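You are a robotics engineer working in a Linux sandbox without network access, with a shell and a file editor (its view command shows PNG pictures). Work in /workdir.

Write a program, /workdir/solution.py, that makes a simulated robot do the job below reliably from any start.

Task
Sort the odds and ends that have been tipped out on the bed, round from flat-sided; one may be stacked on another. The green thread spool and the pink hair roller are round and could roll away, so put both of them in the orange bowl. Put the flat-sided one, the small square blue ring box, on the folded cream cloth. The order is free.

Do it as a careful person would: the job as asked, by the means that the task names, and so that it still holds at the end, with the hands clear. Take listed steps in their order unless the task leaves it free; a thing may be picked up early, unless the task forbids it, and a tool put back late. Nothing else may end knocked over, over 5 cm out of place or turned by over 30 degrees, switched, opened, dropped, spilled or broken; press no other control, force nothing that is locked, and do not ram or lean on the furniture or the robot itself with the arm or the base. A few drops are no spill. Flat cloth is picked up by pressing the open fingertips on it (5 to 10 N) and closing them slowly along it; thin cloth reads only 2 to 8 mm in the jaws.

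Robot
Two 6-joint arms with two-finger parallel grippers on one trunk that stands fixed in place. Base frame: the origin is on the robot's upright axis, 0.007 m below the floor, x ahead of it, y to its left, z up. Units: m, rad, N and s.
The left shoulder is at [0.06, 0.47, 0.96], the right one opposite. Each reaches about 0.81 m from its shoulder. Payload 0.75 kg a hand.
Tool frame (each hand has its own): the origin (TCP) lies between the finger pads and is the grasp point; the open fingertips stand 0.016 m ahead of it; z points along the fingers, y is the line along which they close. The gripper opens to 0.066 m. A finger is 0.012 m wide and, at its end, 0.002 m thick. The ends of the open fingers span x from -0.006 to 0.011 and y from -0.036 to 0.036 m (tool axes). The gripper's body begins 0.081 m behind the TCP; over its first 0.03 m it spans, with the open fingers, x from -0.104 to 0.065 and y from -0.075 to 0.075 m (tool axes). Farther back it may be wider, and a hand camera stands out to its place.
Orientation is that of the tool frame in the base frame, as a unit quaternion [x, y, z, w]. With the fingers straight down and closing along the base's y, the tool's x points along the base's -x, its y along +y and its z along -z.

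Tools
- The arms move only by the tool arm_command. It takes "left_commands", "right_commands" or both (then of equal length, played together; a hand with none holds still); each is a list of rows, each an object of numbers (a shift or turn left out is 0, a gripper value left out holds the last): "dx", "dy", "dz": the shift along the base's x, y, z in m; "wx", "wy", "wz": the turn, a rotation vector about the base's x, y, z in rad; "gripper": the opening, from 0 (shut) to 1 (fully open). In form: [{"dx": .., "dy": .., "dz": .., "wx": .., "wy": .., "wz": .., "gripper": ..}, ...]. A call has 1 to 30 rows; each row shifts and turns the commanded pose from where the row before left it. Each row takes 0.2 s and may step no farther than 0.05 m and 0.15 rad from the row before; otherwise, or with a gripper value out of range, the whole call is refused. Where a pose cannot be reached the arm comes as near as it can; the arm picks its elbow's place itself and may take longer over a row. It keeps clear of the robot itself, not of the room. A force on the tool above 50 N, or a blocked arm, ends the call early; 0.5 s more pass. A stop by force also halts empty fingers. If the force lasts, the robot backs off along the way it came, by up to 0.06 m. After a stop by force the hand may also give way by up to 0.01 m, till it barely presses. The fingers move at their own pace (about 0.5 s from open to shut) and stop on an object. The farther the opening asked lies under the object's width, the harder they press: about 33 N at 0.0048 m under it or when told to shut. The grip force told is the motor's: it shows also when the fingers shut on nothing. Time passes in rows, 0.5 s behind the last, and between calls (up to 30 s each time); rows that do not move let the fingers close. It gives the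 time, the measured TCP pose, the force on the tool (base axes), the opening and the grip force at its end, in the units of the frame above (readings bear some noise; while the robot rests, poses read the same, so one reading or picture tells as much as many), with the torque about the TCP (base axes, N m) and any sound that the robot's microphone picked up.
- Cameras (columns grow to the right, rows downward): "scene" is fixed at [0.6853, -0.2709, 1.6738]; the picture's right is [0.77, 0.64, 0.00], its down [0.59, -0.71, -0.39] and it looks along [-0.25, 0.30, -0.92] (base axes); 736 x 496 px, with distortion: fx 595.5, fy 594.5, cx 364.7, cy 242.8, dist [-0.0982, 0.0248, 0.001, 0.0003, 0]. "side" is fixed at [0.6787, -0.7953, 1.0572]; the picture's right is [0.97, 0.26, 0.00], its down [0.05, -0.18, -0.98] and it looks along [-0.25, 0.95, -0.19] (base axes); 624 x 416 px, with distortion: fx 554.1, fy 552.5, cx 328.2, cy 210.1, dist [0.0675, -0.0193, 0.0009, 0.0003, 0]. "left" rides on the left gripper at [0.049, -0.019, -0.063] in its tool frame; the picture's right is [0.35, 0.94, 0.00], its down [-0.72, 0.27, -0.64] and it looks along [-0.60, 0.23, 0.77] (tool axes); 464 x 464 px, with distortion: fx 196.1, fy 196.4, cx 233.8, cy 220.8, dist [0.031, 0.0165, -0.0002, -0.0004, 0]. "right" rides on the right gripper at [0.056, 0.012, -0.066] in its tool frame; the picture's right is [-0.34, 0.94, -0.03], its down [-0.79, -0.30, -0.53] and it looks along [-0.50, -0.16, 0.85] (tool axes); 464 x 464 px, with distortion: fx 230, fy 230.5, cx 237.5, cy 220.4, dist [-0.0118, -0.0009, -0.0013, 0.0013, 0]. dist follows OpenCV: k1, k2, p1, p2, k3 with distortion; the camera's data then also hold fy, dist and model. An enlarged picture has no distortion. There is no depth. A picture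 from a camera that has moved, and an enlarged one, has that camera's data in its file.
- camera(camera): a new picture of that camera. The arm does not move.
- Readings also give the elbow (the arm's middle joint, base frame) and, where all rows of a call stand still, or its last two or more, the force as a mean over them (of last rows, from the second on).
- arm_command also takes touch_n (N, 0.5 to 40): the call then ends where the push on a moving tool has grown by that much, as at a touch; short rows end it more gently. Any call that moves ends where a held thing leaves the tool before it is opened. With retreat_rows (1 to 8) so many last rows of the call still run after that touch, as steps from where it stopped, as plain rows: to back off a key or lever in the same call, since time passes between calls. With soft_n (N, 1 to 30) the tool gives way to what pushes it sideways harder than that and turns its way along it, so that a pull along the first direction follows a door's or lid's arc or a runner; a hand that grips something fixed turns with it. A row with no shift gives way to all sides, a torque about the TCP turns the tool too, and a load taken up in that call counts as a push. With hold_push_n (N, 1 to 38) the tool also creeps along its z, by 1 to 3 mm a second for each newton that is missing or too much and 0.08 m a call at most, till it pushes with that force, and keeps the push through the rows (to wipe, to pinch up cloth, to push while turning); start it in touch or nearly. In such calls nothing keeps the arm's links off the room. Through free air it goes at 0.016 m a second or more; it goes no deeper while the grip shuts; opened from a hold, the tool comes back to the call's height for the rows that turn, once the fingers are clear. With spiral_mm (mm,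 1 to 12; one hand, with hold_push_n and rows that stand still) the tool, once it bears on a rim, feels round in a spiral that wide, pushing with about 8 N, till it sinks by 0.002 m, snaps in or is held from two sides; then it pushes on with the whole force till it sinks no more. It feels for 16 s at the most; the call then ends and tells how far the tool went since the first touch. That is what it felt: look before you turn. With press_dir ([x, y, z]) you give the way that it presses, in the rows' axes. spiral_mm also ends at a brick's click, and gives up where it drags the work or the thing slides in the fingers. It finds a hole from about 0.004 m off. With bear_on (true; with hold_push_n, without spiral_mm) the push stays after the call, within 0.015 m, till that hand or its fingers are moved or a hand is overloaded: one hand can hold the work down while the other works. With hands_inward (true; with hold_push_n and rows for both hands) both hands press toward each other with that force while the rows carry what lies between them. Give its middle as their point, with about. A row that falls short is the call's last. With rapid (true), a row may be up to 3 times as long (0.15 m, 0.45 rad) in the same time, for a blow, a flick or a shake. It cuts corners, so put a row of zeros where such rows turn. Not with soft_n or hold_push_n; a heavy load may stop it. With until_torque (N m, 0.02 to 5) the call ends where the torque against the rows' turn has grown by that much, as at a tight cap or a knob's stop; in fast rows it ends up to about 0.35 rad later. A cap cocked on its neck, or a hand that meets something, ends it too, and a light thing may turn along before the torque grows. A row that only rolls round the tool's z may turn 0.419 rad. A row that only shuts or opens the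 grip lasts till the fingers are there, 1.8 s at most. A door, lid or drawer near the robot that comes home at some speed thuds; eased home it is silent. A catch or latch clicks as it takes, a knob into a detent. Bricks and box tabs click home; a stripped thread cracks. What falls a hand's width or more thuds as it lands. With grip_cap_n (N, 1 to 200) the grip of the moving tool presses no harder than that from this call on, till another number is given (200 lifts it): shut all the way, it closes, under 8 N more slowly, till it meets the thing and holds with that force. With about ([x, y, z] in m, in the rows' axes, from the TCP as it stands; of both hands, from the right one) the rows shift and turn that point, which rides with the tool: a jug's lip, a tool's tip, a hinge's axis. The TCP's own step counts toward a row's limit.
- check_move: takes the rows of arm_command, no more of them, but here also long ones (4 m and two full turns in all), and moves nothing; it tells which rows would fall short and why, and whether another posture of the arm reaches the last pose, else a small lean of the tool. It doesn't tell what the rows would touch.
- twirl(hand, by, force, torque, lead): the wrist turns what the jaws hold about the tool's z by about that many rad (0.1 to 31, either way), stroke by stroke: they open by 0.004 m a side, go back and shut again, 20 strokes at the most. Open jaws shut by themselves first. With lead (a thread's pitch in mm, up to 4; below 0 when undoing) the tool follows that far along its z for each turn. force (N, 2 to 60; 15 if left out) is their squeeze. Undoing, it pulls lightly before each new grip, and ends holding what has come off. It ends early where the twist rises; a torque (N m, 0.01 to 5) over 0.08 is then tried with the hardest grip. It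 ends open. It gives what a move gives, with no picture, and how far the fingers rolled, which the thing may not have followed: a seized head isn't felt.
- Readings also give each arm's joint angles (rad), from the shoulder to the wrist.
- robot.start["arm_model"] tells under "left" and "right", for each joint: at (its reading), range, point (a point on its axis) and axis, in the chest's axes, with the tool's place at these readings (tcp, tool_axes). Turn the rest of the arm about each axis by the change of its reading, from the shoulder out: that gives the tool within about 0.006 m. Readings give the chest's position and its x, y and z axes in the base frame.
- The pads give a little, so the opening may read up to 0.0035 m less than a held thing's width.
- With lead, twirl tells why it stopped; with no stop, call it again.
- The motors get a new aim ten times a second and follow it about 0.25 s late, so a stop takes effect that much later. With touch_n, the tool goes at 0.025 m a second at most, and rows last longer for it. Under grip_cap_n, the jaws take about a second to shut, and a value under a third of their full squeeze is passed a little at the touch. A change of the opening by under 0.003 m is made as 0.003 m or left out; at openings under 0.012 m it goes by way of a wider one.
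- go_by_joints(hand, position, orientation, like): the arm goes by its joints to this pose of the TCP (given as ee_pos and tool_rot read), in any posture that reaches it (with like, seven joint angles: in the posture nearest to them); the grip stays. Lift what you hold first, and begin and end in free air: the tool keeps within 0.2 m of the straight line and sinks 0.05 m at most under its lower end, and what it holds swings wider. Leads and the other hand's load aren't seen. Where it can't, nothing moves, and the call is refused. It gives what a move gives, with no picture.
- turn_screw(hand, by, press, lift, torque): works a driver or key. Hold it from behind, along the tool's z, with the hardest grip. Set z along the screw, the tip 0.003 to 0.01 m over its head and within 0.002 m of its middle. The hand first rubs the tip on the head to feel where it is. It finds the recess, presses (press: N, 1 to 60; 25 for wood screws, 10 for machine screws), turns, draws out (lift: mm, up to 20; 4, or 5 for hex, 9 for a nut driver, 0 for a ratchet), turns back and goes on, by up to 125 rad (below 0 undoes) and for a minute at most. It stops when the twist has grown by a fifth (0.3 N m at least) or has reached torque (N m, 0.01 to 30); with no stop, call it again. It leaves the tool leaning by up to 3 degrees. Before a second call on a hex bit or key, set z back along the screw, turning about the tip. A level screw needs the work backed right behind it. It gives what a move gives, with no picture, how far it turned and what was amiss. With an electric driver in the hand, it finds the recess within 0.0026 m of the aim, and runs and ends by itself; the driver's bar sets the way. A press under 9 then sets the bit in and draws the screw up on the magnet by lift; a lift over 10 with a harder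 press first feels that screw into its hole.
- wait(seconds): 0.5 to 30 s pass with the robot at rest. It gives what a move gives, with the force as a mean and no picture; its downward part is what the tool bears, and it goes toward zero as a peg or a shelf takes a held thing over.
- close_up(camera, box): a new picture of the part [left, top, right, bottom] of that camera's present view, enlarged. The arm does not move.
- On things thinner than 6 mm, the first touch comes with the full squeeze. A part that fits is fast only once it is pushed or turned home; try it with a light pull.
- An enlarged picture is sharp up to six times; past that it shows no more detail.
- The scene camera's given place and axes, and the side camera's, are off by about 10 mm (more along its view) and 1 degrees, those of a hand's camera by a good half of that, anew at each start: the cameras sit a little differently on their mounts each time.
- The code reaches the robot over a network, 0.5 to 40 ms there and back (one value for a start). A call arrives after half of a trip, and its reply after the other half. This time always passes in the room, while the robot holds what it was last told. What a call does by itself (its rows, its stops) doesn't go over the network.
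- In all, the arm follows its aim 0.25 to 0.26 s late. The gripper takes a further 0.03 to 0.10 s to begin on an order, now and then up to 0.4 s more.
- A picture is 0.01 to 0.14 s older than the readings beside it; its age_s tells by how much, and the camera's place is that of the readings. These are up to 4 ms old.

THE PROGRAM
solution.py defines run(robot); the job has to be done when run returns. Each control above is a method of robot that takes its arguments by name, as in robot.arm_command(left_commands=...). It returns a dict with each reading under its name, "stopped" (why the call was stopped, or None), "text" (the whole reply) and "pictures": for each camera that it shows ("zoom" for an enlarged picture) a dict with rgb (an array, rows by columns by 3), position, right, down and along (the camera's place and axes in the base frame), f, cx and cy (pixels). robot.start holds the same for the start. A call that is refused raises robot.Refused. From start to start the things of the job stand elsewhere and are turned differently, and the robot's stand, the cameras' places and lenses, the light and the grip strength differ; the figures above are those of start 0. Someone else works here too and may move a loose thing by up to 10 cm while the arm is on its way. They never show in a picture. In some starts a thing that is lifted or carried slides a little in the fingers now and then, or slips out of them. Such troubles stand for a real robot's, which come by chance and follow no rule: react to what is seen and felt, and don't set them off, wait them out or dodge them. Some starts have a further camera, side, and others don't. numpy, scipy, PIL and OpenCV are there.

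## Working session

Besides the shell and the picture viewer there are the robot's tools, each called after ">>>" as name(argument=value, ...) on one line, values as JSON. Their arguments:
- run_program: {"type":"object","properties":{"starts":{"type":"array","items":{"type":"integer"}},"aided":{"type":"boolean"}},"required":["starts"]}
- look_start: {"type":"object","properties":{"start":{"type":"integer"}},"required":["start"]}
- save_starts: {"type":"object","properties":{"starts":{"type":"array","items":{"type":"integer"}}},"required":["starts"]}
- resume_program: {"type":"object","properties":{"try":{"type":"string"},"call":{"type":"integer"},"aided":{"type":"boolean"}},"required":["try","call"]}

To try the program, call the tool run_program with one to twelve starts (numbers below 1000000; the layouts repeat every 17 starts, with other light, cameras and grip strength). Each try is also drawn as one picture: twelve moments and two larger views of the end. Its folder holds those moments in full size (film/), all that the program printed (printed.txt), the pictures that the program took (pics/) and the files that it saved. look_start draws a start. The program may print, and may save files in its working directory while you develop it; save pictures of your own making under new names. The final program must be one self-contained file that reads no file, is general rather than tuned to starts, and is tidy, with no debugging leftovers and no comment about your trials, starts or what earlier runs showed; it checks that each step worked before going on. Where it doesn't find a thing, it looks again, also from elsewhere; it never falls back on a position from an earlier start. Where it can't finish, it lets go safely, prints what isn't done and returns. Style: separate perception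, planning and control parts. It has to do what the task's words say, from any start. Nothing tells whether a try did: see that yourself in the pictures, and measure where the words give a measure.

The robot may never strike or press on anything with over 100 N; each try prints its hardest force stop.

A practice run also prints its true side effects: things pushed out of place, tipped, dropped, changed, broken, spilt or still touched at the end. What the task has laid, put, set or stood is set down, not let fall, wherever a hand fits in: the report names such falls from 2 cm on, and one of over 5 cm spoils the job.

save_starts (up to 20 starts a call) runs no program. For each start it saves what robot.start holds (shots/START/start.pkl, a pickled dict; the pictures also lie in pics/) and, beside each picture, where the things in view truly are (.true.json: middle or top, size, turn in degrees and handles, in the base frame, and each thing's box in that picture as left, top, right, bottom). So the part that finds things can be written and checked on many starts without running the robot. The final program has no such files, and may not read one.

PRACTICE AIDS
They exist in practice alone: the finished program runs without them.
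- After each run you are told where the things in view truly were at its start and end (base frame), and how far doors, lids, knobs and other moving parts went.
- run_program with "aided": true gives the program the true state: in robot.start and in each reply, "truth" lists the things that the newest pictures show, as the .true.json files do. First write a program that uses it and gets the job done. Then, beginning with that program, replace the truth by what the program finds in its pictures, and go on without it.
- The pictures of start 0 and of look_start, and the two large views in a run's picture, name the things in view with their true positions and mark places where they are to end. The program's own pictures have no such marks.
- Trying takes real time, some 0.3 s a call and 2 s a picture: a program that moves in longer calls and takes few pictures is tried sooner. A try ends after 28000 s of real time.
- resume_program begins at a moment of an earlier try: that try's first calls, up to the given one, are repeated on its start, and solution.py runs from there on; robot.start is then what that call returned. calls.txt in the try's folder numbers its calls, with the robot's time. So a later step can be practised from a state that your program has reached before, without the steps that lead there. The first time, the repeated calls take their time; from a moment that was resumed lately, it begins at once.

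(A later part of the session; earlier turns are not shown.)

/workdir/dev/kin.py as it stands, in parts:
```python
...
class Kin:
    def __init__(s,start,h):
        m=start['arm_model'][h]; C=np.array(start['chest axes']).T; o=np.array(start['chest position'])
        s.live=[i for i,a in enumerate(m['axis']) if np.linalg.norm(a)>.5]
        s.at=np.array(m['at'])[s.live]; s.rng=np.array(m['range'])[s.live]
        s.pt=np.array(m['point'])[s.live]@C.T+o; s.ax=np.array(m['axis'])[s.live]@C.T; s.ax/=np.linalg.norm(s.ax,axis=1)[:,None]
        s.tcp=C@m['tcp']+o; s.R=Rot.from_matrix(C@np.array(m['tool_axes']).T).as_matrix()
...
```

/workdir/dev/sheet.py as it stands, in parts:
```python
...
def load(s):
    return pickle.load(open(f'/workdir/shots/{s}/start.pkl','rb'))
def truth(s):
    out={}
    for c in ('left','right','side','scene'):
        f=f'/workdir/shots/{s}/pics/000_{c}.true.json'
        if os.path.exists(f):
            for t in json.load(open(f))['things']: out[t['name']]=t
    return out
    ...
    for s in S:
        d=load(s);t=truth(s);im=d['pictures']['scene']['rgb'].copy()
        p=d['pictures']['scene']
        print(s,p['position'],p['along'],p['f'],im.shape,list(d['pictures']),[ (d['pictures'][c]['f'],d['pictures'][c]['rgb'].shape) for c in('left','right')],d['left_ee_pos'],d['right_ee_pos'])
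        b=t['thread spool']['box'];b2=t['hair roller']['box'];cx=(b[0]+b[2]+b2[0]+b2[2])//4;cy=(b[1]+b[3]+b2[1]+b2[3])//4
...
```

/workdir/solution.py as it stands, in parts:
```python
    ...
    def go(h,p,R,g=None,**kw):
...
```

View /workdir/view/a.png

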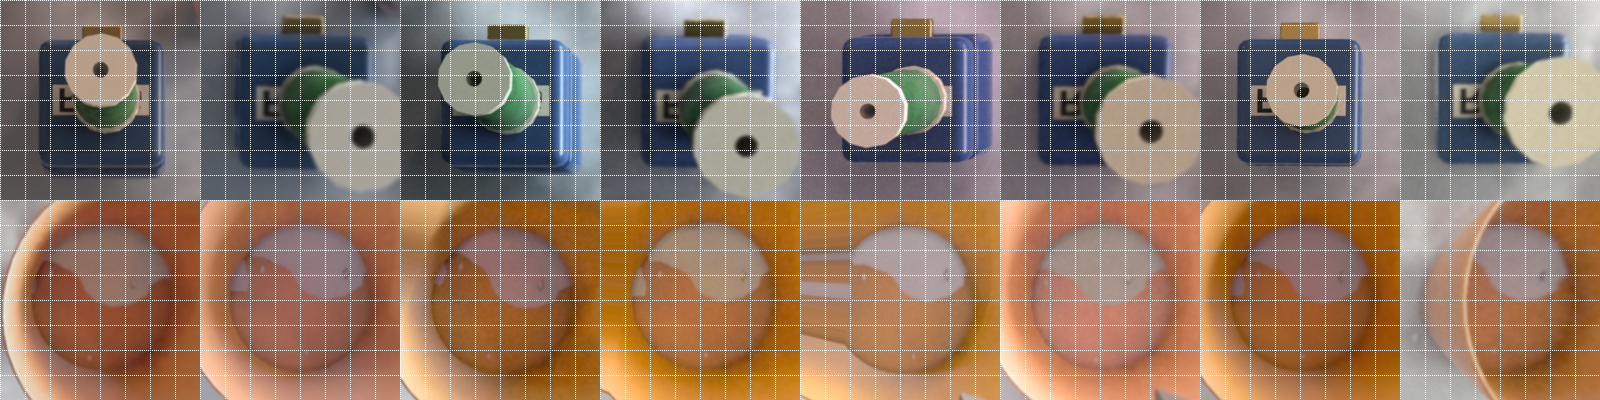

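```bash
cd /workdir/dev; cat > p1_geometry.py <<'E'
"""Sort the things on the bed: the round ones into the bowl, the ring box onto the cloth.

Perception fits the outlines of simple 3-D models to the pictures; a Kalman filter merges the fits
and learns the errors of the cameras and the arms on the way. Planning chooses a hand, a grasp and
a place that are within reach and clear of the other things. Control moves in stages, looks between
them, and takes a step again where it has not worked.
"""
from dataclasses import dataclass

import cv2
import numpy as np
from scipy.spatial import ConvexHull
from scipy.spatial.transform import Rotation

HANDS = ("right", "left")
X, Y, UP = np.eye(3)

# ======================================================================================
# Geometry
# ======================================================================================


def length(v):
    return np.linalg.norm(v, axis=-1)


def unit(v):
    return v / np.maximum(length(v), 1e-12)[..., None]


def turn(rotvec):
    return Rotation.from_rotvec(rotvec).as_matrix()


def swing(a, b):
    """The shortest turn from the direction a to the direction b."""
    axis = np.cross(a, b)
    return turn(unit(axis) * np.arctan2(length(axis), a @ b))


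def turns(axis, degrees):
    return [turn(axis * np.radians(angle)) for angle in degrees]


def ring(radius, z=0.0, count=40):
    angle = np.linspace(0, 2 * np.pi, count, endpoint=False)
    return np.c_[radius * np.cos(angle), radius * np.sin(angle), np.full(count, z)]


def drum(radius, bottom, top, count=40):
    return np.vstack([ring(radius, bottom, count), ring(radius, top, count)])


def corners(xs, ys, zs):
    return np.stack(np.meshgrid(xs, ys, zs), -1).reshape(-1, 3)


def rounded_block(size, rounding):
    latitudes = np.radians([-85, -60, -30, -1, 1, 30, 60, 85])
    ball = np.vstack([ring(np.cos(a), np.sin(a), 16) for a in latitudes]) @ turn(UP * np.pi / 16)
    return np.sign(ball) * (np.array(size) / 2 - rounding) + ball * rounding


@dataclass(frozen=True, eq=False)
class Pose:
    p: np.ndarray
    R: np.ndarray

    def __matmul__(self, other):
        if isinstance(other, Pose):
            return Pose(self.p + self.R @ other.p, self.R @ other.R)
        return self.p + other @ self.R.T

    def __add__(self, change):
        """This pose, shifted by change[:3] and turned on the spot by change[3:] (base axes)."""
        return Pose(self.p + change[:3], turn(change[3:6]) @ self.R)

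    def __sub__(self, other):
        return np.r_[self.p - other.p, Rotation.from_matrix(self.R @ other.R.T).as_rotvec()]

    def shifted(self, shift):
        return Pose(self.p + shift, self.R)

    def inverse(self):
        return Pose(-self.p @ self.R, self.R.T)


@dataclass(frozen=True, eq=False)
class Solid:
    """A convex body, given by the planes that bound it."""
    normals: np.ndarray
    offsets: np.ndarray

    @staticmethod
    def around(*points):
        planes = np.unique(ConvexHull(np.vstack(points)).equations.round(6), axis=0)
        return Solid(planes[:, :3], planes[:, 3])

    def at(self, pose):
        normals = self.normals @ pose.R.T
        return Solid(normals, self.offsets - normals @ pose.p)

    def distance(self, points):
        return (points @ self.normals.T + self.offsets).max(-1)

    def hides(self, points, eye, margin=0.0015):
        start = points @ self.normals.T + self.offsets - margin
        slope = (eye - points) @ self.normals.T + 1e-12
        crossing = -start / slope
        return np.where(slope < 0, crossing, 0).max(1) < np.where(slope > 0, crossing, 1).min(1)


# ======================================================================================
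# Models of the hand and of the things
# ======================================================================================

FULL_OPENING = 0.066
PAD = np.array([0.003, 0.0, 0.006])  # the point between the fingers that a grasp aims with
FINGER_OUTLINE = np.array([[0.0162, 0.0166, -0.02], [0.0088, 0.0007, 0.017],
                           [-0.0012, 0.0002, 0.0159], [-0.0172, 0.0044, -0.03]])
FINGERS = {side: Solid.around([1, side, 1] * np.vstack([
    corners([-0.002, 0.009], [0, 0.002], [0.017]),
    corners([-0.025, 0.025], [0.004, 0.027], [-0.042]),
    corners([-0.029, 0.029], [0.005, 0.029], [-0.055, -0.081])])) for side in (1, -1)}
PALM = [Solid.around(corners([-0.034, 0.034], [-0.076, 0.076], [-0.081, -0.11])),
        Solid.around(corners([-0.118, 0.0], [-0.026, 0.026], [-0.092, -0.14])),
        Solid.around(corners([0.036, 0.068], [-0.026, 0.026], [-0.06, -0.095]))]


def hand_solids(opening):
    """The hand's bodies in the tool frame."""
    return PALM + [solid.at(Pose(side * opening / 2 * Y, np.eye(3)))
                   for side, solid in FINGERS.items()]


@dataclass(eq=False)
class Thing:
    """A thing's model, about its middle and with z up, and what is known of its place."""
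    name: str
    size: tuple          # width and height
    parts: list          # (colour, corner points) of the convex pieces that are seen
    solids: list         # the bodies that hide and obstruct
    skin: np.ndarray     # points on its surface
    stances: list        # the ways in which it may rest
    twins: list          # turns after which it looks nearly the same
    is_round: bool
    grip: tuple = ()     # least and most opening at which the fingers hold it
    vagueness: float = 1.0
    pose: Pose = None
    scale: float = 1.0
    found: bool = False

    @property
    def is_small(self):
        return self.size[0] < 0.1

    def surface(self):
        return self.pose @ (self.skin * self.scale)

    def foot(self):
        return self.pose.p - self.pose.R[:, 2] * self.scale * self.size[1] / 2


def cylinder(name, radius, height, parts, **more):
    top = height / 2
    skin = [ring(radius, z, 16) for z in np.linspace(-top, top, 9)] + [drum(radius / 2, -top, top, 8)]
    leaning = [turn(way * 0.2) for way in ring(1, count=6)]
    lying = [R @ turn(Y * np.pi / 2) for R in turns(UP, range(0, 180, 15))]
    return Thing(name, (2 * radius, height), parts, [Solid.around(drum(radius, -top, top, 16))],
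                 np.vstack(skin), [np.eye(3)] + leaning + lying, is_round=True, **more)


def make_spool():
    parts = [("green", drum(0.0122, -0.024, 0.024))]
    for end in (1, -1):
        parts += [("cream", drum(0.0135, end * 0.024, end * 0.028)), ("dark", ring(0.0028, end * 0.0281))]
    return cylinder("thread spool", 0.0135, 0.056, parts, twins=[], grip=(0.016, 0.032))


def make_roller():
    parts = [("pink", drum(0.013, -0.0265, 0.0265)), ("dark", ring(0.0068, 0.0301))]
    parts += [("pink", drum(0.016, end * 0.0265, end * 0.03)) for end in (1, -1)]
    return cylinder("hair roller", 0.016, 0.06, parts, twins=turns(X, [180]), grip=(0.016, 0.037))


def make_cork():
    parts = [("tan", np.vstack([ring(0.011, -0.011), ring(0.009, 0.011)]))]
    return cylinder("cork", 0.011, 0.022, parts, twins=[], vagueness=4.0)


def make_box():
    body = rounded_block((0.05, 0.0505, 0.04), 0.005)
    clasp = corners([-0.008, 0.008], [-0.033, -0.025], [0.0065, 0.0105])
    label = corners([-0.018, 0.018], [-0.006, 0.006], [0.0203])
    grid = corners(*[np.linspace(-1, 1, 7)] * 3)
    skin = grid[np.abs(grid).max(1) == 1] * [0.025, 0.025, 0.02]
    twins = [R for R in Rotation.create_group("O").as_matrix() if np.trace(R) < 2.9]
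    return Thing("ring box", (0.05, 0.04), [("blue", body), ("tan", clasp), ("cream", label)],
                 [Solid.around(skin)], np.vstack([skin, clasp]), turns(UP, range(0, 90, 15)), twins,
                 is_round=False, grip=(0.034, 0.06))


def make_bowl():
    foot, rim = ring(0.061, -0.0455, 64), ring(0.079, 0.0455, 64)
    staves = [np.vstack([foot[[k - 4, k]], rim[[k - 4, k]]]) for k in range(0, 64, 4)]
    solids = [Solid.around(stave * [1.01, 1.01, 1], stave * [0.97, 0.97, 1]) for stave in staves]
    skin = np.linspace(foot, rim, 8).reshape(-1, 3) * [0.98, 0.98, 1]
    return Thing("bowl", (0.158, 0.091), [("orange", np.vstack([foot, rim]))], solids, skin,
                 [np.eye(3)], [], is_round=True, vagueness=2.0)


def make_cloth():
    body = rounded_block((0.142, 0.162, 0.012), np.array([0.015, 0.015, 0.006]))
    skin = corners(np.linspace(-0.071, 0.071, 9), np.linspace(-0.081, 0.081, 9), [0.006])
    return Thing("cloth", (0.142, 0.012), [("cream", body)], [], skin,
                 turns(UP, range(0, 180, 15)), turns(UP, [90]), is_round=False, vagueness=3.0)


E
cat > p2_perception.py <<'E'
# ======================================================================================
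# Perception
# ======================================================================================

SURE, PLAUSIBLE = 0.58, 0.4  # qualities of a fit: one that ends the search, the least that counts
LEAST_SHOWN = 0.3            # the share of an outline that has to be in view


def ramp(value, zero, one):
    return np.clip((value - zero) / (one - zero), 0, 1)


# How strongly a pixel has each colour, from log(R/G) and log(G/B) relative to the bedding's.
COLOURS = {
    "orange": lambda r, y: ramp(r, 0.15, 0.45) * ramp(y, -0.03, 0.12),
    "blue": lambda r, y: ramp(r + y, -0.06, -0.35) * ramp(y, 0.05, -0.05),
    "green": lambda r, y: ramp(y - r, 0.15, 0.4) * ramp(r, 0.03, -0.12) * ramp(y, -0.03, 0.1),
    "cream": lambda r, y: ramp(y - 0.5 * r, 0.02, 0.11) * ramp(abs(r - 0.05), 0.2, 0.1) * ramp(y, 0.5, 0.3),
    "tan": lambda r, y: ramp(y, 0.12, 0.33) * ramp(r, 0.02, 0.1) * ramp(r, 0.55, 0.42),
    "pink": lambda r, y: 2 * ramp(r - 0.4 * y, 0.0, 0.18) * ramp(r, 0.4, 0.27) * ramp(y, 0.27, 0.15),
}


def sample(image, px):
    return cv2.remap(image, px.astype(np.float32), None, cv2.INTER_LINEAR,
                     borderMode=cv2.BORDER_REPLICATE)


def stated_pose(data):
    axes = np.array([data["right"], data["down"], data["along"]]).T
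    return Pose(np.array(data["position"], float), Rotation.from_matrix(axes).as_matrix())


class Picture:
    """A picture with its lens and colour maps. Its camera sits at `mount` on a `carrier`."""

    def __init__(self, data, source, carrier, mount=Pose(np.zeros(3), np.eye(3))):
        self.source, self.carrier, self.mount = source, carrier, mount
        self.pose = carrier @ mount
        self.focal = np.array([data["f"], data.get("fy", data["f"])])
        self.middle = np.array([data["cx"], data["cy"]])
        self.dist = np.array(data.get("dist", np.zeros(5)), float)
        self.rgb = cv2.GaussianBlur(np.asarray(data["rgb"], np.float32), (0, 0), 0.7)
        self.size = np.array(self.rgb.shape[1::-1])
        log = np.log(self.rgb + 8)
        self.light = log.mean(2)
        self.chroma = log[..., :2] - log[..., 1:]
        self.chroma -= self._bedding_chroma()
        self.maps = {"dark": -self.light}

    def _bedding_chroma(self):
        lit = (self.light > np.percentile(self.light, 35)) & (self.rgb.max(2) < 250)
        count, red, yellow = np.histogram2d(*self.chroma[lit].T, 60, [(-0.3, 0.3)] * 2)
        count = cv2.GaussianBlur(count, (0, 0), 2)
        peaks = (count == cv2.dilate(count, np.ones((9, 9)))) & (count >= 0.15 * count.max())
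        best = np.array(np.unravel_index(count.argmax(), count.shape))
        # Where the cream cloth fills the view, the bedding is the less yellow peak beside it.
        paler = [peak for peak in np.argwhere(peaks) if length(best - peak - [6, 16]) < 8]
        i, j = paler[0] if paler else best
        return np.float32([red[i], yellow[j]]) + 0.005

    def colour(self, name):
        if name not in self.maps:
            self.maps[name] = COLOURS[name](self.chroma[..., 0], self.chroma[..., 1])
        return self.maps[name]

    def pose_with(self, error):
        return (self.carrier + error) @ self.mount

    def project(self, points):
        v = (points - self.pose.p) @ self.pose.R
        x, y = np.moveaxis(np.clip(v[..., :2] / np.maximum(v[..., 2:], 1e-3), -20, 20), -1, 0)
        k1, k2, p1, p2, k3 = self.dist
        r2 = np.minimum(x * x + y * y, 3.0)
        gain = 1 + r2 * (k1 + r2 * (k2 + r2 * k3))
        bent = np.stack([x * gain + 2 * p1 * x * y + p2 * (r2 + 2 * x * x),
                         y * gain + 2 * p2 * x * y + p1 * (r2 + 2 * y * y)], -1)
        return bent * self.focal + self.middle

    def ray(self, pixel):
        bent = (pixel - self.middle) / self.focal
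        x, y = cv2.undistortPoints(bent.reshape(1, 1, 2), np.eye(3), self.dist)[0, 0]
        return unit(self.pose.R @ [x, y, 1.0])

    def frames(self, points, border=4):
        px = self.project(points)
        return ((px > border) & (px < self.size - 1 - border)).all(-1)

    def pixels_per_metre(self, point):
        return self.focal[0] / max((point - self.pose.p) @ self.pose.R[:, 2], 0.03)


class Outline:
    """The outline of one convex part in a picture."""

    def __init__(self, picture, colour, points):
        px = picture.project(points)
        order = cv2.convexHull(px.astype(np.float32), returnPoints=False)[:, 0]
        order = np.r_[order, order[0]]
        self.colour, self.px, self.points = colour, px[order], points[order]
        sides = np.diff(self.px, axis=0)
        self.normals = unit(sides[:, ::-1] * [1, -1])
        self.arc = np.r_[0, np.cumsum(np.clip(length(sides), 1e-6, 500))]

    def covers(self, px, margin=0.0):
        return (px @ self.normals.T - (self.px[:-1] * self.normals).sum(1)).max(1) < margin

    def spread(self, spacing):
        """Evenly spaced points (in space) on the outline and their outward ways in the picture."""
        count = max(8, int(self.arc[-1] / spacing))
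        at = (np.arange(count) + 0.5) * self.arc[-1] / count
        points = np.stack([np.interp(at, self.arc, c) for c in self.points.T], 1)
        return points, self.normals[np.searchsorted(self.arc, at) - 1]


def outlines(picture, thing, pose):
    """The outlines of a thing's parts, the nearest first. The first part carries the others."""
    eye = pose.inverse() @ picture.pose.p
    ranked = [(0.0, *thing.parts[0])]
    for colour, points in thing.parts[1:]:
        outward = points.mean(0)
        in_front = eye @ outward > (points @ outward).min()
        ranked.append((-length(outward) if in_front else length(outward), colour, points))
    ranked.sort(key=lambda part: part[0])
    return [Outline(picture, colour, pose @ points) for _, colour, points in ranked]


def find_edges(picture, px, normals, inner, outer, reach):
    """Offset and strength of the best edge, from colour inner to outer, along each normal."""
    step, pad = max(0.7, reach / 8), 5
    offsets = np.arange(-8 - pad, 9 + pad) * step
    lines = px[:, None] + offsets[:, None] * normals[:, None]
    aside = (normals[:, ::-1] * [1, -1])[:, None] * max(1, step)

    def profile(image, rows=slice(None)):
        return sum(sample(image, lines[rows] + k * aside[rows]) for k in (-1, 0, 1)) / 3

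    def fall(values, k):
        return values[:, pad - k:pad - k + 17] - values[:, pad + k:pad + k + 17]

    rgb = profile(picture.rgb)
    contrast = length(fall(rgb, 1)) / (rgb.mean((1, 2))[:, None] + 30)
    agreement = np.full(contrast.shape, 0.5)
    for inside, outside in set(zip(inner, outer)):
        if inside != outside:
            rows = (inner == inside) & (outer == outside)
            signal = profile(picture.colour(inside), rows)
            if outside and inside != "dark":
                signal = signal - profile(picture.colour(outside), rows)
            drop = np.mean([fall(signal, k) for k in range(2, pad + 1)], 0)
            agreement[rows] = np.clip(0.2 + 1.8 * drop, 0, 1)
    offsets, rows = offsets[pad:-pad], np.arange(len(px))[:, None]
    strength = agreement * contrast / (contrast + 0.1)
    best = (strength * np.exp(-0.5 * (offsets / reach) ** 2))[:, 1:-1].argmax(1) + 1
    for _ in range(2):
        best = np.clip(best + contrast[rows, best[:, None] + [-1, 0, 1]].argmax(1) - 1, 1, 15)
    before, at, after = contrast[rows, best[:, None] + [-1, 0, 1]].T
    fine = np.clip(0.5 * (after - before) / np.maximum(2 * at - before - after, 1e-6), -0.5, 0.5)
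    return offsets[best] + fine * step, strength[rows[:, 0], best]


def edge_support(strength, miss, tolerance):
    return np.minimum(strength / 0.4, 1) * np.exp(-0.5 * (miss / tolerance) ** 2)


def fit_mount(picture, opening):
    """Where a hand camera truly sits in the tool frame, from the fingers' outlines in its picture.

    Returns the quality of the fit and the mount.
    """
    points, ways = [], []
    for side in (1, -1):
        bends = (FINGER_OUTLINE + Y * opening / 2) * [1, side, 1]
        for a, b, count in zip(bends, bends[1:], (16, 4, 16)):
            points.append(np.linspace(a, b, count + 2)[1:-1])
            ways.append(np.tile(side * (a - b) / 100, (count, 1)))
    points, ways = np.vstack(points), np.vstack(ways)

    def seen(change, shifts=0.0):
        tool = picture.pose @ (picture.mount + change).inverse()
        px, on = (picture.project(tool @ (points + way - shifts)) for way in (0.0, ways))
        return px, unit((on - px)[..., ::-1] * [1, -1])

    span = np.arange(-0.024, 0.0241, 0.0015)
    shifts = corners(span[4:-4], span[4:-4], span) @ picture.mount.R.T
    px, normals = seen(np.zeros(6), shifts[:, None])
    light = np.maximum(picture.light, np.percentile(picture.light, 70) - 1.0)
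    score = np.clip(sample(light, px + 4 * normals) - sample(light, px - 4 * normals), -0.2, 0.35).mean(1)
    colours = np.full(len(points), "dark"), np.full(len(points), "")
    prior, fits = 1e4 * np.eye(6), []
    for _ in range(10):
        change = np.r_[shifts[score.argmax()], 0, 0, 0]
        score[length(shifts - change[:3]) < 0.004] = -1
        for reach in (8, 6, 4, 3, 2):
            px, normals = seen(change)
            offset, strength = find_edges(picture, px, normals, *colours, reach)
            J = np.stack([((seen(change + 1e-5 * e)[0] - px) * normals).sum(1) / 1e-5 for e in np.eye(6)], 1)
            weighted = J.T * strength ** 2 / (1 + (2 * offset / reach) ** 2) ** 2
            change = change + np.linalg.solve(weighted @ J + prior, weighted @ offset - prior @ change)
        fits.append((edge_support(strength, offset, 0.7).mean(), picture.mount + change))
    return max(fits, key=lambda fit: fit[0])


@dataclass
class Sighting:
    """A model's fit to a picture, at the model's own size."""
    pose: Pose = None
    information: np.ndarray = None
    quality: float = 0.0


def best_of(sightings):
    return max(sightings, key=lambda sighting: sighting.quality, default=Sighting())


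class Finder:
    """Looks for one thing in one picture."""

    def __init__(self, picture, thing, hiders, allowed):
        self.picture, self.thing, self.hiders, self.allowed = picture, thing, hiders, allowed

    def visible(self, points):
        seen = self.picture.frames(points)
        for solid in self.hiders:
            seen &= ~solid.hides(points, self.picture.pose.p)
        return seen

    def contour(self, pose):
        """Points on the model's edges, their outward ways, and the colours within and without."""
        parts = outlines(self.picture, self.thing, pose)
        spacing = max(2.0, sum(part.arc[-1] for part in parts) / 200)
        pieces = []
        for k, part in enumerate(parts):
            points, normals = part.spread(spacing)
            px = self.picture.project(points)
            free = np.ones(len(px), bool)
            for nearer in parts[:k]:
                free &= ~nearer.covers(px, 0.5)
            outer = np.full(len(px), "", object)
            for farther in parts[:k:-1]:
                outer[farther.covers(px + 1.5 * normals)] = farther.colour
            inner = np.full(len(px), part.colour, object)
            pieces.append([column[free] for column in (points, normals, inner, outer)])
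        return [np.concatenate(column) for column in zip(*pieces)]

    def shown(self, pose):
        return self.visible(self.contour(pose)[0]).mean()

    def fit(self, guess):
        """Draw the model from a guess onto the picture's edges."""
        picture, pose = self.picture, guess
        prior = np.diag(np.repeat([0.03, 0.2], 3) ** -2.0)
        reaches = (5, 4, 3, 2, 1.5, 1, 1) if self.thing.is_small else (16, 12, 8, 6, 4, 3, 3)
        for millimetres in reaches:
            contour = self.contour(pose)
            seen = self.visible(contour[0])
            if seen.sum() < 10 or seen.mean() < 0.8 * LEAST_SHOWN:
                return Sighting()
            points, normals, inner, outer = (column[seen] for column in contour)
            px = picture.project(points)
            reach = max(2.0, millimetres / 1000 * picture.pixels_per_metre(pose.p))
            offset, strength = find_edges(picture, px, normals, inner, outer, reach)
            moved = picture.project(points[:, None] + 1e-5 * np.eye(3)) - px[:, None]
            slope = (moved * normals[:, None]).sum(2) / 1e-5
            J = np.c_[slope, np.cross(points - pose.p, slope)]
            miss, pull = offset, prior @ (pose - guess)
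            for spread in (1.0, 0.6, 0.4):
                weighted = J.T * (2 * strength / reach / (1 + (miss / (spread * reach)) ** 2)) ** 2
                change = np.linalg.solve(weighted @ J + prior, weighted @ offset - pull)
                miss = offset - J @ change
            pose = pose + change
        if not self.allowed(pose):
            return Sighting()
        support = np.average(edge_support(strength, miss, reach / 2), weights=np.where(inner == outer, 0.3, 1))
        within = (px - 1.5 * reach * normals)[None]
        tint = sum(ramp(sample(picture.colour(name), within), 0.1, 0.5) for name in set(inner) - {"dark"})
        tint = np.minimum(tint, 1)[0][inner != "dark"].mean() if np.ndim(tint) else 0.0
        return Sighting(pose, weighted @ J, support * min(1.0, 0.4 + 0.8 * tint) * min(1.0, 0.7 + 0.5 * seen.mean()))

    def slide(self, guess, reach):
        """Shift a guess across the view to where its colours match best: score and pose."""
        picture = self.picture
        parts = outlines(picture, self.thing, guess)
        scale = picture.pixels_per_metre(guess.p)
        rim, far = max(2, int(0.004 * scale)), min(200, int(reach * scale))
        px = np.vstack([part.px for part in parts])
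        corner = np.floor(px.min(0)).astype(int) - rim - 1
        size = np.ceil(px.max(0)).astype(int) + rim + 2 - corner
        if size.max() > 900:
            return 0.0, guess
        names = sorted({part.colour for part in parts})
        labels = np.zeros(size[::-1], np.uint8)
        for part in parts[::-1]:
            polygon = np.round((part.px - corner) * 16).astype(np.int32)
            cv2.fillConvexPoly(labels, polygon, names.index(part.colour) + 1, shift=4)
        score = np.zeros((2 * far + 1, 2 * far + 1), np.float32)
        for label in np.unique(labels)[1:]:
            inside = (labels == label).astype(np.float32)
            around = cv2.dilate(inside, np.ones((2 * rim + 1, 2 * rim + 1))) - inside
            kernel = (inside - around * inside.sum() / around.sum()) / np.count_nonzero(labels)
            window = cv2.warpAffine(picture.colour(names[label - 1]), np.c_[np.eye(2), far - corner],
                                    (size + 2 * far).tolist(), borderMode=cv2.BORDER_REPLICATE)
            score += cv2.matchTemplate(window, kernel.astype(np.float32), cv2.TM_CCORR)
        _, top, _, at = cv2.minMaxLoc(score)
        ray = picture.ray(picture.project(guess.p) + at - far)
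        return top, Pose(picture.pose.p + ray * length(guess.p - picture.pose.p), guess.R)

    def polish(self, best, twins=True):
        """Try the look-alike poses of a fit and poses close by."""
        if best.quality > 0.15 and twins:
            rival = best_of(self.fit(Pose(best.pose.p, best.pose.R @ R)) for R in self.thing.twins)
            if rival.quality > best.quality + 0.03:
                best = rival
        for jolt in np.random.default_rng(0).normal(size=(8, 6)) * np.repeat([0.0025, 0.12], 3):
            if 0.15 < best.quality < 0.75:
                best = best_of([best, self.fit(best.pose + jolt)])
        return best

    def near(self, expected, reach):
        """The thing at or near the pose where it is expected."""
        eye = self.picture.pose.p
        guess = Pose(eye + (expected.p - eye) / self.thing.scale, expected.R)
        best = best_of([self.fit(guess), self.fit(self.slide(guess, reach)[1])])
        return self.polish(best, twins=best.quality < SURE)

    def at_spot(self, spot, levels):
        """The thing in any stance on the line of sight to a spot, resting on one of the levels."""
        eye, guesses = self.picture.pose.p, []
        for level in levels:
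            for R in self.thing.stances:
                height = level + np.abs(self.thing.skin @ R[2]).max()
                middle = eye + (spot - eye) * (height - eye[2]) / (spot[2] - eye[2])
                guesses.append(self.slide(Pose(middle, R), 0.015 + 0.3 * self.thing.size[0]))
        guesses.sort(key=lambda guess: -guess[0])
        return self.polish(best_of(self.fit(pose) for _, pose in guesses[:6]))

    def spots(self, level, count=3):
        """The places over the bed where the thing's colours stand out most."""
        cell = 0.003
        xs, ys = np.meshgrid(np.arange(0.15, 0.95, cell), np.arange(-0.8, 0.8, cell))
        grid = np.dstack([xs, ys, np.full(xs.shape, level + self.thing.size[1] / 2)])
        names = {colour for colour, _ in self.thing.parts[:2]} - {"dark", "tan"} or {"tan"}
        tint = np.minimum(sum(self.picture.colour(name) for name in names), 1.2)
        tint = tint * ramp(self.picture.light - np.percentile(self.picture.light, 75), -2.2, -1.6)
        plan = sample(tint, self.picture.project(grid)) * self.picture.frames(grid, 0)
        plan = cv2.morphologyEx(plan, cv2.MORPH_OPEN, np.ones((3, 3)))
        sigma = 0.3 * self.thing.size[0] / cell
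        response = cv2.GaussianBlur(plan, (0, 0), sigma) - 1.3 * cv2.GaussianBlur(plan, (0, 0), 2.5 * sigma)
        spots = []
        while len(spots) < count and response.max() > 0.05:
            spot = grid[np.unravel_index(response.argmax(), response.shape)]
            response[length(grid - spot) < 0.02 + 0.5 * self.thing.size[0]] = 0
            if self.visible(spot + ring(self.thing.size[0] / 2, count=8)).any():
                spots.append(spot)
        return spots


class World:
    """What is known of the things, and of the errors of the scene camera and of the arms."""

    ARM_SPREAD = np.repeat([0.008, 0.06], 3)
    SCENE_SPREAD = np.repeat([0.012, 0.015], 3)
    FRESH_SPREAD = np.repeat([0.04, 0.15], 3)

    def __init__(self):
        self.bowl, self.cloth, self.box = make_bowl(), make_cloth(), make_box()
        self.spool, self.roller, self.cork = make_spool(), make_roller(), make_cork()
        self.things = [self.bowl, self.spool, self.box, self.cloth, self.roller, self.cork]
        self.errors = {source: np.zeros(6) for source in ("scene", *HANDS)}
        self.last_carrier = {}
        spreads = {"scene": self.SCENE_SPREAD, **dict.fromkeys(HANDS, self.ARM_SPREAD),
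                   **dict.fromkeys(self.things, np.r_[self.FRESH_SPREAD, 0.03])}
        ends = np.cumsum([len(spread) for spread in spreads.values()])
        self.index = {key: np.arange(end - len(spreads[key]), end) for key, end in zip(spreads, ends)}
        self.covariance = np.diag(np.concatenate(list(spreads.values())) ** 2)

    def others(self, *left_out):
        return [thing for thing in self.things if thing.found and thing not in left_out]

    def level(self, near=None):
        """The height of the bed, from the things that rest on it; None before any is seen."""
        feet = np.array([thing.pose.p - UP * thing.size[1] / 2
                         for thing in (self.bowl, self.cloth, self.box, self.cork) if thing.pose is not None])
        if len(feet) == 0:
            return None
        weights = None if near is None else (0.02 + length(feet[:, :2] - near[:2])) ** -2.0
        return np.average(feet[:, 2], weights=weights)

    def spread(self, key):
        return np.sqrt(np.diag(self.covariance)[self.index[key]])

    def begin(self, picture):
        """Allow for what may have changed since the last picture: an arm's error goes with its posture."""
        for thing in self.things:
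            rows = self.index[thing][:6]
            self.covariance[rows, rows] += np.repeat([0.0004, 0.007], 3) ** 2
        if picture.source in HANDS:
            way = picture.carrier - self.last_carrier.get(picture.source, picture.carrier)
            self.last_carrier[picture.source] = picture.carrier
            travel = 0.1 + length(way[:3]) / 0.3 + length(way[3:]) / 1.0
            renewed = np.minimum(np.repeat([0.55, 0.35], 3) * travel, np.repeat([0.7, 0.45], 3))
            rows = self.index[picture.source]
            self._fade(rows, np.sqrt(1 - renewed ** 2), renewed * self.ARM_SPREAD)
            self.errors[picture.source] *= np.sqrt(1 - renewed ** 2)

    def _fade(self, rows, kept, added):
        self.covariance[rows] *= kept[:, None]
        self.covariance[:, rows] *= kept
        self.covariance[rows, rows] += added ** 2

    def relocate(self, thing, pose, spread=FRESH_SPREAD):
        thing.pose, thing.found = pose, True
        self._fade(self.index[thing][:6], np.zeros(6), spread)

    def absorb(self, thing, picture, sighting):
        """Merge a sighting; one that cannot be reconciled means that the thing has been moved."""
        if thing.pose is None or not self._update(thing, picture, sighting, gate=30):
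            self.relocate(thing, sighting.pose)
            self._update(thing, picture, sighting, gate=np.inf)
        thing.found = True

    def _update(self, thing, picture, sighting, gate):
        sight = sighting.pose.p - picture.pose.p
        noise = np.linalg.inv(sighting.information + 0.1 * np.eye(6))
        noise += np.diag(np.repeat([0.0003 + 0.0006 * length(sight), 0.025], 3) * thing.vagueness) ** 2
        noise[:3, :3] += np.outer(sight, sight) * (0.01 * thing.vagueness) ** 2

        def miss(change):
            camera = picture.pose_with(self.errors[picture.source] + change[:6])
            relative = camera.inverse() @ (thing.pose + change[6:])
            expected = picture.pose @ Pose(relative.p / (thing.scale + change[12]), relative.R)
            seen = sighting.pose
            if thing.is_round:
                seen = Pose(seen.p, swing(expected.R[:, 2], seen.R[:, 2]) @ expected.R)
            return seen - expected

        rows = np.r_[self.index[picture.source], self.index[thing]]
        change = np.zeros(len(self.covariance))
        for _ in range(3):
            left = miss(change[rows])
            H = np.stack([(left - miss(change[rows] + 1e-6 * e)) / 1e-6 for e in np.eye(13)], 1)
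            surprise = left + H @ change[rows]
            cross = self.covariance[:, rows] @ H.T
            weight = np.linalg.inv(H @ cross[rows] + noise)
            change = cross @ weight @ surprise
        if surprise @ weight @ surprise > gate:
            return False
        self.covariance -= cross @ weight @ cross.T
        self.covariance = (self.covariance + self.covariance.T) / 2
        for source in self.errors:
            self.errors[source] += change[self.index[source]]
        for other in self.things:
            if other.pose is not None:
                other.pose = other.pose + change[self.index[other]]
                other.scale += change[self.index[other][6]]
        return True

    def is_home(self, thing, home):
        """Whether the thing is in the bowl, or wholly on the cloth."""
        if not (thing.found and home.found):
            return False
        x, y, z = np.abs(home.pose.inverse() @ thing.pose.p) / home.scale
        if home is self.bowl:
            return np.hypot(x, y) < 0.06 and z < 0.06
        return x < 0.045 and y < 0.05 and z < 0.06


class Eyes:
    """Takes the pictures and keeps the world up to date with them."""

    def __init__(self, robot, world, arms):
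        self.robot, self.world, self.arms = robot, world, arms
        self.stated_mounts, self.mounts = {}, {}
        self.mount_fits = {hand: [] for hand in HANDS}

    def _finder(self, picture, thing, allowed=None):
        world = self.world
        picture.pose = picture.pose_with(world.errors[picture.source])
        hiders = [solid.at(other.pose) for other in world.others(thing) for solid in other.solids]
        for arm in self.arms.values():
            if picture.source == arm.hand:
                tool = picture.carrier + world.errors[arm.hand]
                hiders += [solid.at(tool) for solid in hand_solids(arm.opening)[-2:]]
                if arm.load not in (None, thing):
                    hiders += [solid.at(tool @ arm.grip) for solid in arm.load.solids]
            elif picture.source == "scene":
                hiders += arm.solids()
        level = world.level()

        def over_the_bed(pose):
            return level is None or -0.05 < pose.p[2] - level - thing.size[1] / 2 < 0.09

        return Finder(picture, thing, hiders, allowed or over_the_bed)

    def _scene_picture(self, data):
        return Picture(data, "scene", stated_pose(data))

    def _close_up(self, whole, spot, taken):
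        """An enlarged picture round a spot, one of those taken if the spot is well within it."""
        for picture in taken:
            if picture.frames(spot, 0.05 * picture.pixels_per_metre(spot)):
                return picture
        half = 0.08 * whole.pixels_per_metre(spot)
        middle = np.clip(whole.project(spot), half, whole.size - half)
        box = np.r_[middle - half, middle + half].astype(int).tolist()
        taken.append(self._scene_picture(self.robot.close_up(camera="scene", box=box)["pictures"]["zoom"]))
        return taken[-1]

    def _seek(self, thing, whole, enlarge, anywhere):
        """Look for a thing where it was, then wherever its colours show. Tells if it was seen."""
        world, tries = self.world, []
        if thing.pose is not None and self._finder(whole, thing).shown(thing.pose) > LEAST_SHOWN:
            picture = enlarge(thing.pose.p)
            doubt = length(world.spread(whole.source)[3:]) * length(thing.pose.p - whole.pose.p)
            tries.append((self._finder(picture, thing).near(thing.pose, 0.02 + 1.5 * doubt), picture))
        if anywhere and not (tries and tries[0][0].quality > SURE):
            known = world.level()
            shoulder = self.arms["right"].model.shoulder[2]
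            levels = [known] if known is not None else list(shoulder - [0.25, 0.4, 0.1])
            if thing.is_round and thing.grip and whole.source in HANDS:
                levels.append(levels[0] + world.box.size[1])
            for spot in self._finder(whole, thing).spots(levels[0]):
                picture = enlarge(spot)
                tries.append((self._finder(picture, thing).at_spot(spot, levels), picture))
                if tries[-1][0].quality > SURE:
                    break
        sighting, picture = max(tries, key=lambda t: t[0].quality, default=(Sighting(), None))
        if sighting.quality < PLAUSIBLE:
            return False
        world.absorb(thing, picture, sighting)
        return True

    def survey(self):
        """Find every thing anew with the scene camera."""
        whole = self._scene_picture(self.robot.camera(camera="scene")["pictures"]["scene"])
        self.world.begin(whole)
        taken = []
        for thing in self.world.things:
            def enlarge(spot):
                return self._close_up(whole, spot, taken) if thing.is_small else whole
            thing.found = self._seek(thing, whole, enlarge, anywhere=True)

    def calibrate(self, arm):
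        """Fit the hand camera's mount to one more picture. Tells if two good fits agree."""
        data = self.robot.camera(camera=arm.hand)["pictures"][arm.hand]
        stated = self.stated_mounts.setdefault(arm.hand, arm.read.inverse() @ stated_pose(data))
        fits = self.mount_fits[arm.hand]
        fits.append(fit_mount(Picture(data, arm.hand, arm.read, stated), arm.opening))
        fits.sort(key=lambda fit: -fit[0])
        quality, self.mounts[arm.hand] = fits[0]
        return quality > 0.8 and any(length(mount.p - fits[0][1].p) < 0.0015 for _, mount in fits[1:])

    def glance(self, arm, wanted=()):
        """Look with a hand's camera; wanted things are sought all over the view. Returns those seen."""
        data = self.robot.camera(camera=arm.hand)["pictures"][arm.hand]
        carrier = stated_pose(data) @ self.stated_mounts[arm.hand].inverse()
        picture = Picture(data, arm.hand, carrier, self.mounts[arm.hand])
        self.world.begin(picture)
        seen = [arm.load] if arm.load and self._see_grip(arm, picture) else []
        for thing in self.world.things:
            if thing is not arm.load and (thing.found or thing in wanted):
                if self._seek(thing, picture, lambda spot: picture, anywhere=thing in wanted):
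                    seen.append(thing)
        return seen

    def _see_grip(self, arm, picture):
        """Measure how the carried thing sits in the fingers."""
        tool = picture.carrier + self.world.errors[arm.hand]
        finder = self._finder(picture, arm.load, lambda pose: length(pose.p - tool.p) < 0.05)
        sighting = finder.near(tool @ arm.grip, 0.015)
        if sighting.quality < PLAUSIBLE:
            return False
        eye = picture.pose.p
        arm.grip = tool.inverse() @ Pose(eye + (sighting.pose.p - eye) * arm.load.scale, sighting.pose.R)
        return True


E
cat > p3_planning.py <<'E'
# ======================================================================================
# Planning
# ======================================================================================

PITCHES = np.radians(np.arange(-45, 46, 5))  # leans of the hand about its closing line
HOVER = 0.05                                 # the last stop above a grasp


class ArmModel:
    """Kinematics of one arm: waist, upper arm from the vertical, elbow bend, and the three of the wrist."""

    def __init__(self, start, hand):
        model = start["arm_model"][hand]
        chest = Pose(np.array(start["chest position"]), np.array(start["chest axes"]).T)
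        self.shoulder, elbow, wrist = chest @ np.array(model["point"])[[1, 3, 5]]
        self.upper, self.fore = length(elbow - self.shoulder), length(wrist - elbow)
        self.hand = length(chest @ np.array(model["tcp"]) - wrist)
        lean = np.arccos((elbow - self.shoulder)[2] / self.upper)
        self.most_lean = lean + model["range"][1][1] - model["at"][1]

    def angles(self, p, R):
        """The joint angles for one tool pose or for many."""
        x, y, z = (p - self.hand * R[..., 2] - self.shoulder).T
        cosine = (x * x + y * y + z * z - self.upper ** 2 - self.fore ** 2) / (2 * self.upper * self.fore)
        bend = np.arccos(np.clip(cosine, -1, 1))
        lean = np.arctan2(np.hypot(x, y), z) - np.arctan2(self.fore * np.sin(bend),
                                                          self.upper + self.fore * np.cos(bend))
        waist = np.arctan2(y, x)
        forearm = Rotation.from_euler("ZY", np.stack([waist, lean + bend], -1)).as_matrix()
        M = np.swapaxes(forearm, -1, -2) @ R
        return np.stack([waist, lean, bend, np.arctan2(M[..., 1, 2], M[..., 0, 2]),
                         np.arccos(np.clip(M[..., 2, 2], -1, 1)), np.arctan2(M[..., 2, 1], -M[..., 2, 0])], -1)

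    def links(self, angles):
        """The frames of the upper arm, the forearm and the tool."""
        waist, lean, bend = angles[:3]
        upper = Pose(self.shoulder, turn(UP * waist) @ turn(Y * lean))
        fore = upper @ Pose(UP * self.upper, turn(Y * bend))
        wrist = fore @ Pose(UP * self.fore, Rotation.from_euler("ZYZ", angles[3:]).as_matrix())
        return upper, fore, wrist.shifted(wrist.R[:, 2] * self.hand)

    def strain(self, p, R):
        """How awkward tool poses are for the arm; infinite where it cannot take them."""
        _, _, bend, twist, pitch, roll = self.angles(p, R).T
        wrist = p - self.hand * R[..., 2] - self.shoulder
        out, up = length(wrist[..., :2]), wrist[..., 2]
        lean = np.minimum(np.arctan2(out, up), self.most_lean)
        spare = self.fore - np.hypot(out - self.upper * np.sin(lean), up - self.upper * np.cos(lean))
        possible = (spare > 0.004) & (bend < 1.95) & (abs(twist) < 1.4) & (abs(roll) < 2.1)
        possible &= (pitch > 0.25) & (pitch < 2.1)
        cost = 2 * ramp(spare, 0.025, 0.004) ** 2 + 2 * ramp(pitch, 0.55, 0.25) ** 2
        return np.where(possible, cost + 0.25 * roll ** 2 + 0.5 * twist ** 2, np.inf)

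    def facing(self, point, pitch=0.0):
        """The hand pointing down over a point, leaning away from the shoulder by pitch."""
        x, y, _ = point - self.shoulder
        return turn(UP * np.arctan2(y, x)) @ turn(Y * (np.pi - pitch))


@dataclass
class Option:
    cost: float = np.inf
    pose: Pose = None


@dataclass
class Site:
    """Where a thing may be set down: points on a surface, with what each of them costs."""
    points: np.ndarray
    costs: np.ndarray
    normal: np.ndarray


def tool_frames(closings, up):
    """Tool orientations (closing line by pitch) that point against `up` at zero pitch."""
    y = np.repeat(closings[:, None], len(PITCHES), 1)
    down = unit(y * (y @ up)[..., None] - up)
    z = down * np.cos(PITCHES)[:, None] - np.cross(y, down) * np.sin(PITCHES)[:, None]
    return np.stack([np.cross(y, z), y, z], -1)


def way_up(pose):
    """The steepest way out that keeps a thing midway between the fingers."""
    return unit(UP - pose.R[:, 1] * pose.R[2, 1])


def crowding(solids, pose, obstacles):
    """What it costs to bring bodies (tool frame) down to a pose past the obstacle points."""
    near = obstacles[length(obstacles[:, :2] - pose.p[:2]) < 0.17]
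    if len(near) == 0:
        return 0.0
    swept = np.vstack([pose.inverse() @ (near - rise * way_up(pose)) for rise in (0, 0.015, 0.035, 0.06)])
    gap = min(solid.distance(swept).min() for solid in solids)
    return np.inf if gap < -0.006 else 6 * (max(0.0, 0.015 - gap) / 0.012) ** 2


def departure(p, R, kept):
    """What it costs to give up the pose that the hand is already heading for."""
    if kept is None:
        return 0.0
    return 2 * np.sqrt(np.maximum(3 - (R * kept.R).sum((-1, -2)), 0)) + 30 * length(p - kept.p)


def cheapest(p, R, costs, surcharge, limit=300):
    """The pose with the least cost plus surcharge; the surcharge is worked out only while it can matter."""
    best = Option()
    for k in np.argsort(costs)[:limit]:
        if costs[k] >= best.cost:
            break
        pose = Pose(p[k], R[k])
        best = min(best, Option(costs[k] + surcharge(pose), pose), key=lambda option: option.cost)
    return best


class Planner:
    """Chooses the poses of one arm."""

    def __init__(self, world, hand, model):
        self.world, self.hand, self.model = world, hand, model

    def strain(self, p, R):
        error = self.world.errors[self.hand]
        return self.model.strain(p - error[:3], turn(-error[3:]) @ R)

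    def obstacles(self, thing):
        others = self.world.others(thing, self.world.cloth)
        return np.vstack([np.empty((0, 3))] + [other.surface() for other in others])

    def viewpoint(self, point, distance):
        """An easy pose from which the hand points at a place, or comes as near to it as it can."""
        inward = unit((self.model.shoulder - point) * [1, 1, 0])
        pitch, short = (a.ravel() for a in np.meshgrid(np.radians(range(0, 36, 5)), np.arange(0, 0.6, 0.02)))
        R = np.array([self.model.facing(point, angle) for angle in pitch])
        p = point - distance * R[..., 2] + (0.02 + short[:, None]) * inward
        k = np.argmin(self.strain(p, R) + 3 * pitch ** 2 + 30 * short)
        return Pose(p[k], R[k])

    def grasps(self, thing, kept=None):
        """The best grasp of a thing for each pitch of the hand."""
        closings, costs, point = self._closings(thing)
        frames = tool_frames(closings, UP)
        solids, obstacles = hand_solids(FULL_OPENING), self.obstacles(thing)
        options = []
        for k, pitch in enumerate(PITCHES):
            R = frames[:, k]
            p = point - R @ PAD
            cost = costs + 3 * pitch ** 2 + self.strain(p, R) + departure(p, R, kept)
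            options.append(cheapest(p, R, cost, lambda pose: crowding(solids, pose, obstacles)))
        return sorted((o for o in options if o.cost < np.inf), key=lambda option: option.cost)

    @staticmethod
    def _closings(thing):
        """The lines along which the fingers may close on a thing, their costs, and the point to take."""
        R, point = thing.pose.R, thing.pose.p
        if thing.is_round:
            lines = ring(1, count=36) @ R.T
            costs = 6 * lines[:, 2] ** 2
            if abs(R[2, 2]) > 0.7:
                point = point + R[:, 2] * np.sign(R[2, 2]) * (thing.scale * thing.size[1] / 2 - 0.018)
        else:
            lines, costs = [], []
            for face, cost in ((0, 0.0), (1, 30.0), (2, 0.0)):  # the clasp sticks out along y
                for skew in corners([0], [-0.14, -0.07, 0, 0.07, 0.14], [-0.14, -0.07, 0, 0.07, 0.14]):
                    line = R @ unit(np.roll(X + skew, face))
                    lines += [line, -line]
                    costs += [cost + 90 * skew @ skew] * 2
            lines, costs = np.array(lines), np.array(costs)
        level = np.abs(lines[:, 2]) < 0.5
        return lines[level], costs[level], point

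    def placement(self, thing, grip, site, kept=None):
        """The best pose in which to set down a thing that sits in the hand as `grip` says."""
        flat = swing(UP, site.normal)
        closings = unit(np.vstack([ring(1, z, 24) for z in (0, 0.1, -0.1)])) @ flat.T
        R = tool_frames(closings, site.normal).reshape(-1, 3, 3)
        normal = site.normal @ R
        upright = normal @ grip.R
        depth = -(normal @ (grip.R @ thing.skin.T)).min(1) * thing.scale
        if thing.is_round:
            lean = np.arccos(np.minimum(np.abs(upright[:, 2]), 1))
            toppling = 1.0 + 100 * (depth - thing.size[0] / 2)
            costs = np.minimum((lean / 0.2) ** 2, toppling)
        else:
            lean = np.arccos(np.minimum(np.abs(upright).max(1), 1))
            costs = (lean / 0.08) ** 2 + 15 * (1 - np.round(upright[:, 2]))
        costs += 3 * np.arccos(-R[:, 2, 2].clip(-1, 1)) ** 2 + 20 * normal[:, 1] ** 2
        offsets = depth[:, None] * site.normal - R @ grip.p
        p = (offsets[:, None] + site.points).reshape(-1, 3)
        R = np.repeat(R, len(site.points), 0)
        costs = (costs[:, None] + site.costs).ravel() + self.strain(p, R) + departure(p, R, kept)
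        solids = hand_solids(release_opening(thing)) + [solid.at(grip) for solid in thing.solids]
        obstacles = self.obstacles(thing)
        return cheapest(p, R, costs, lambda pose: crowding(solids, pose, obstacles))

    def transfer(self, thing, site, kept=None):
        """The grasp with which a thing is best taken and set down on a site."""
        best = Option()
        for grasp in self.grasps(thing, kept):
            if grasp.cost >= best.cost:
                break
            place = self.placement(thing, seated(thing, grasp.pose), site)
            best = min(best, Option(grasp.cost + place.cost, grasp.pose), key=lambda option: option.cost)
        return best


def release_opening(thing):
    return min(FULL_OPENING, thing.size[0] + 0.018)


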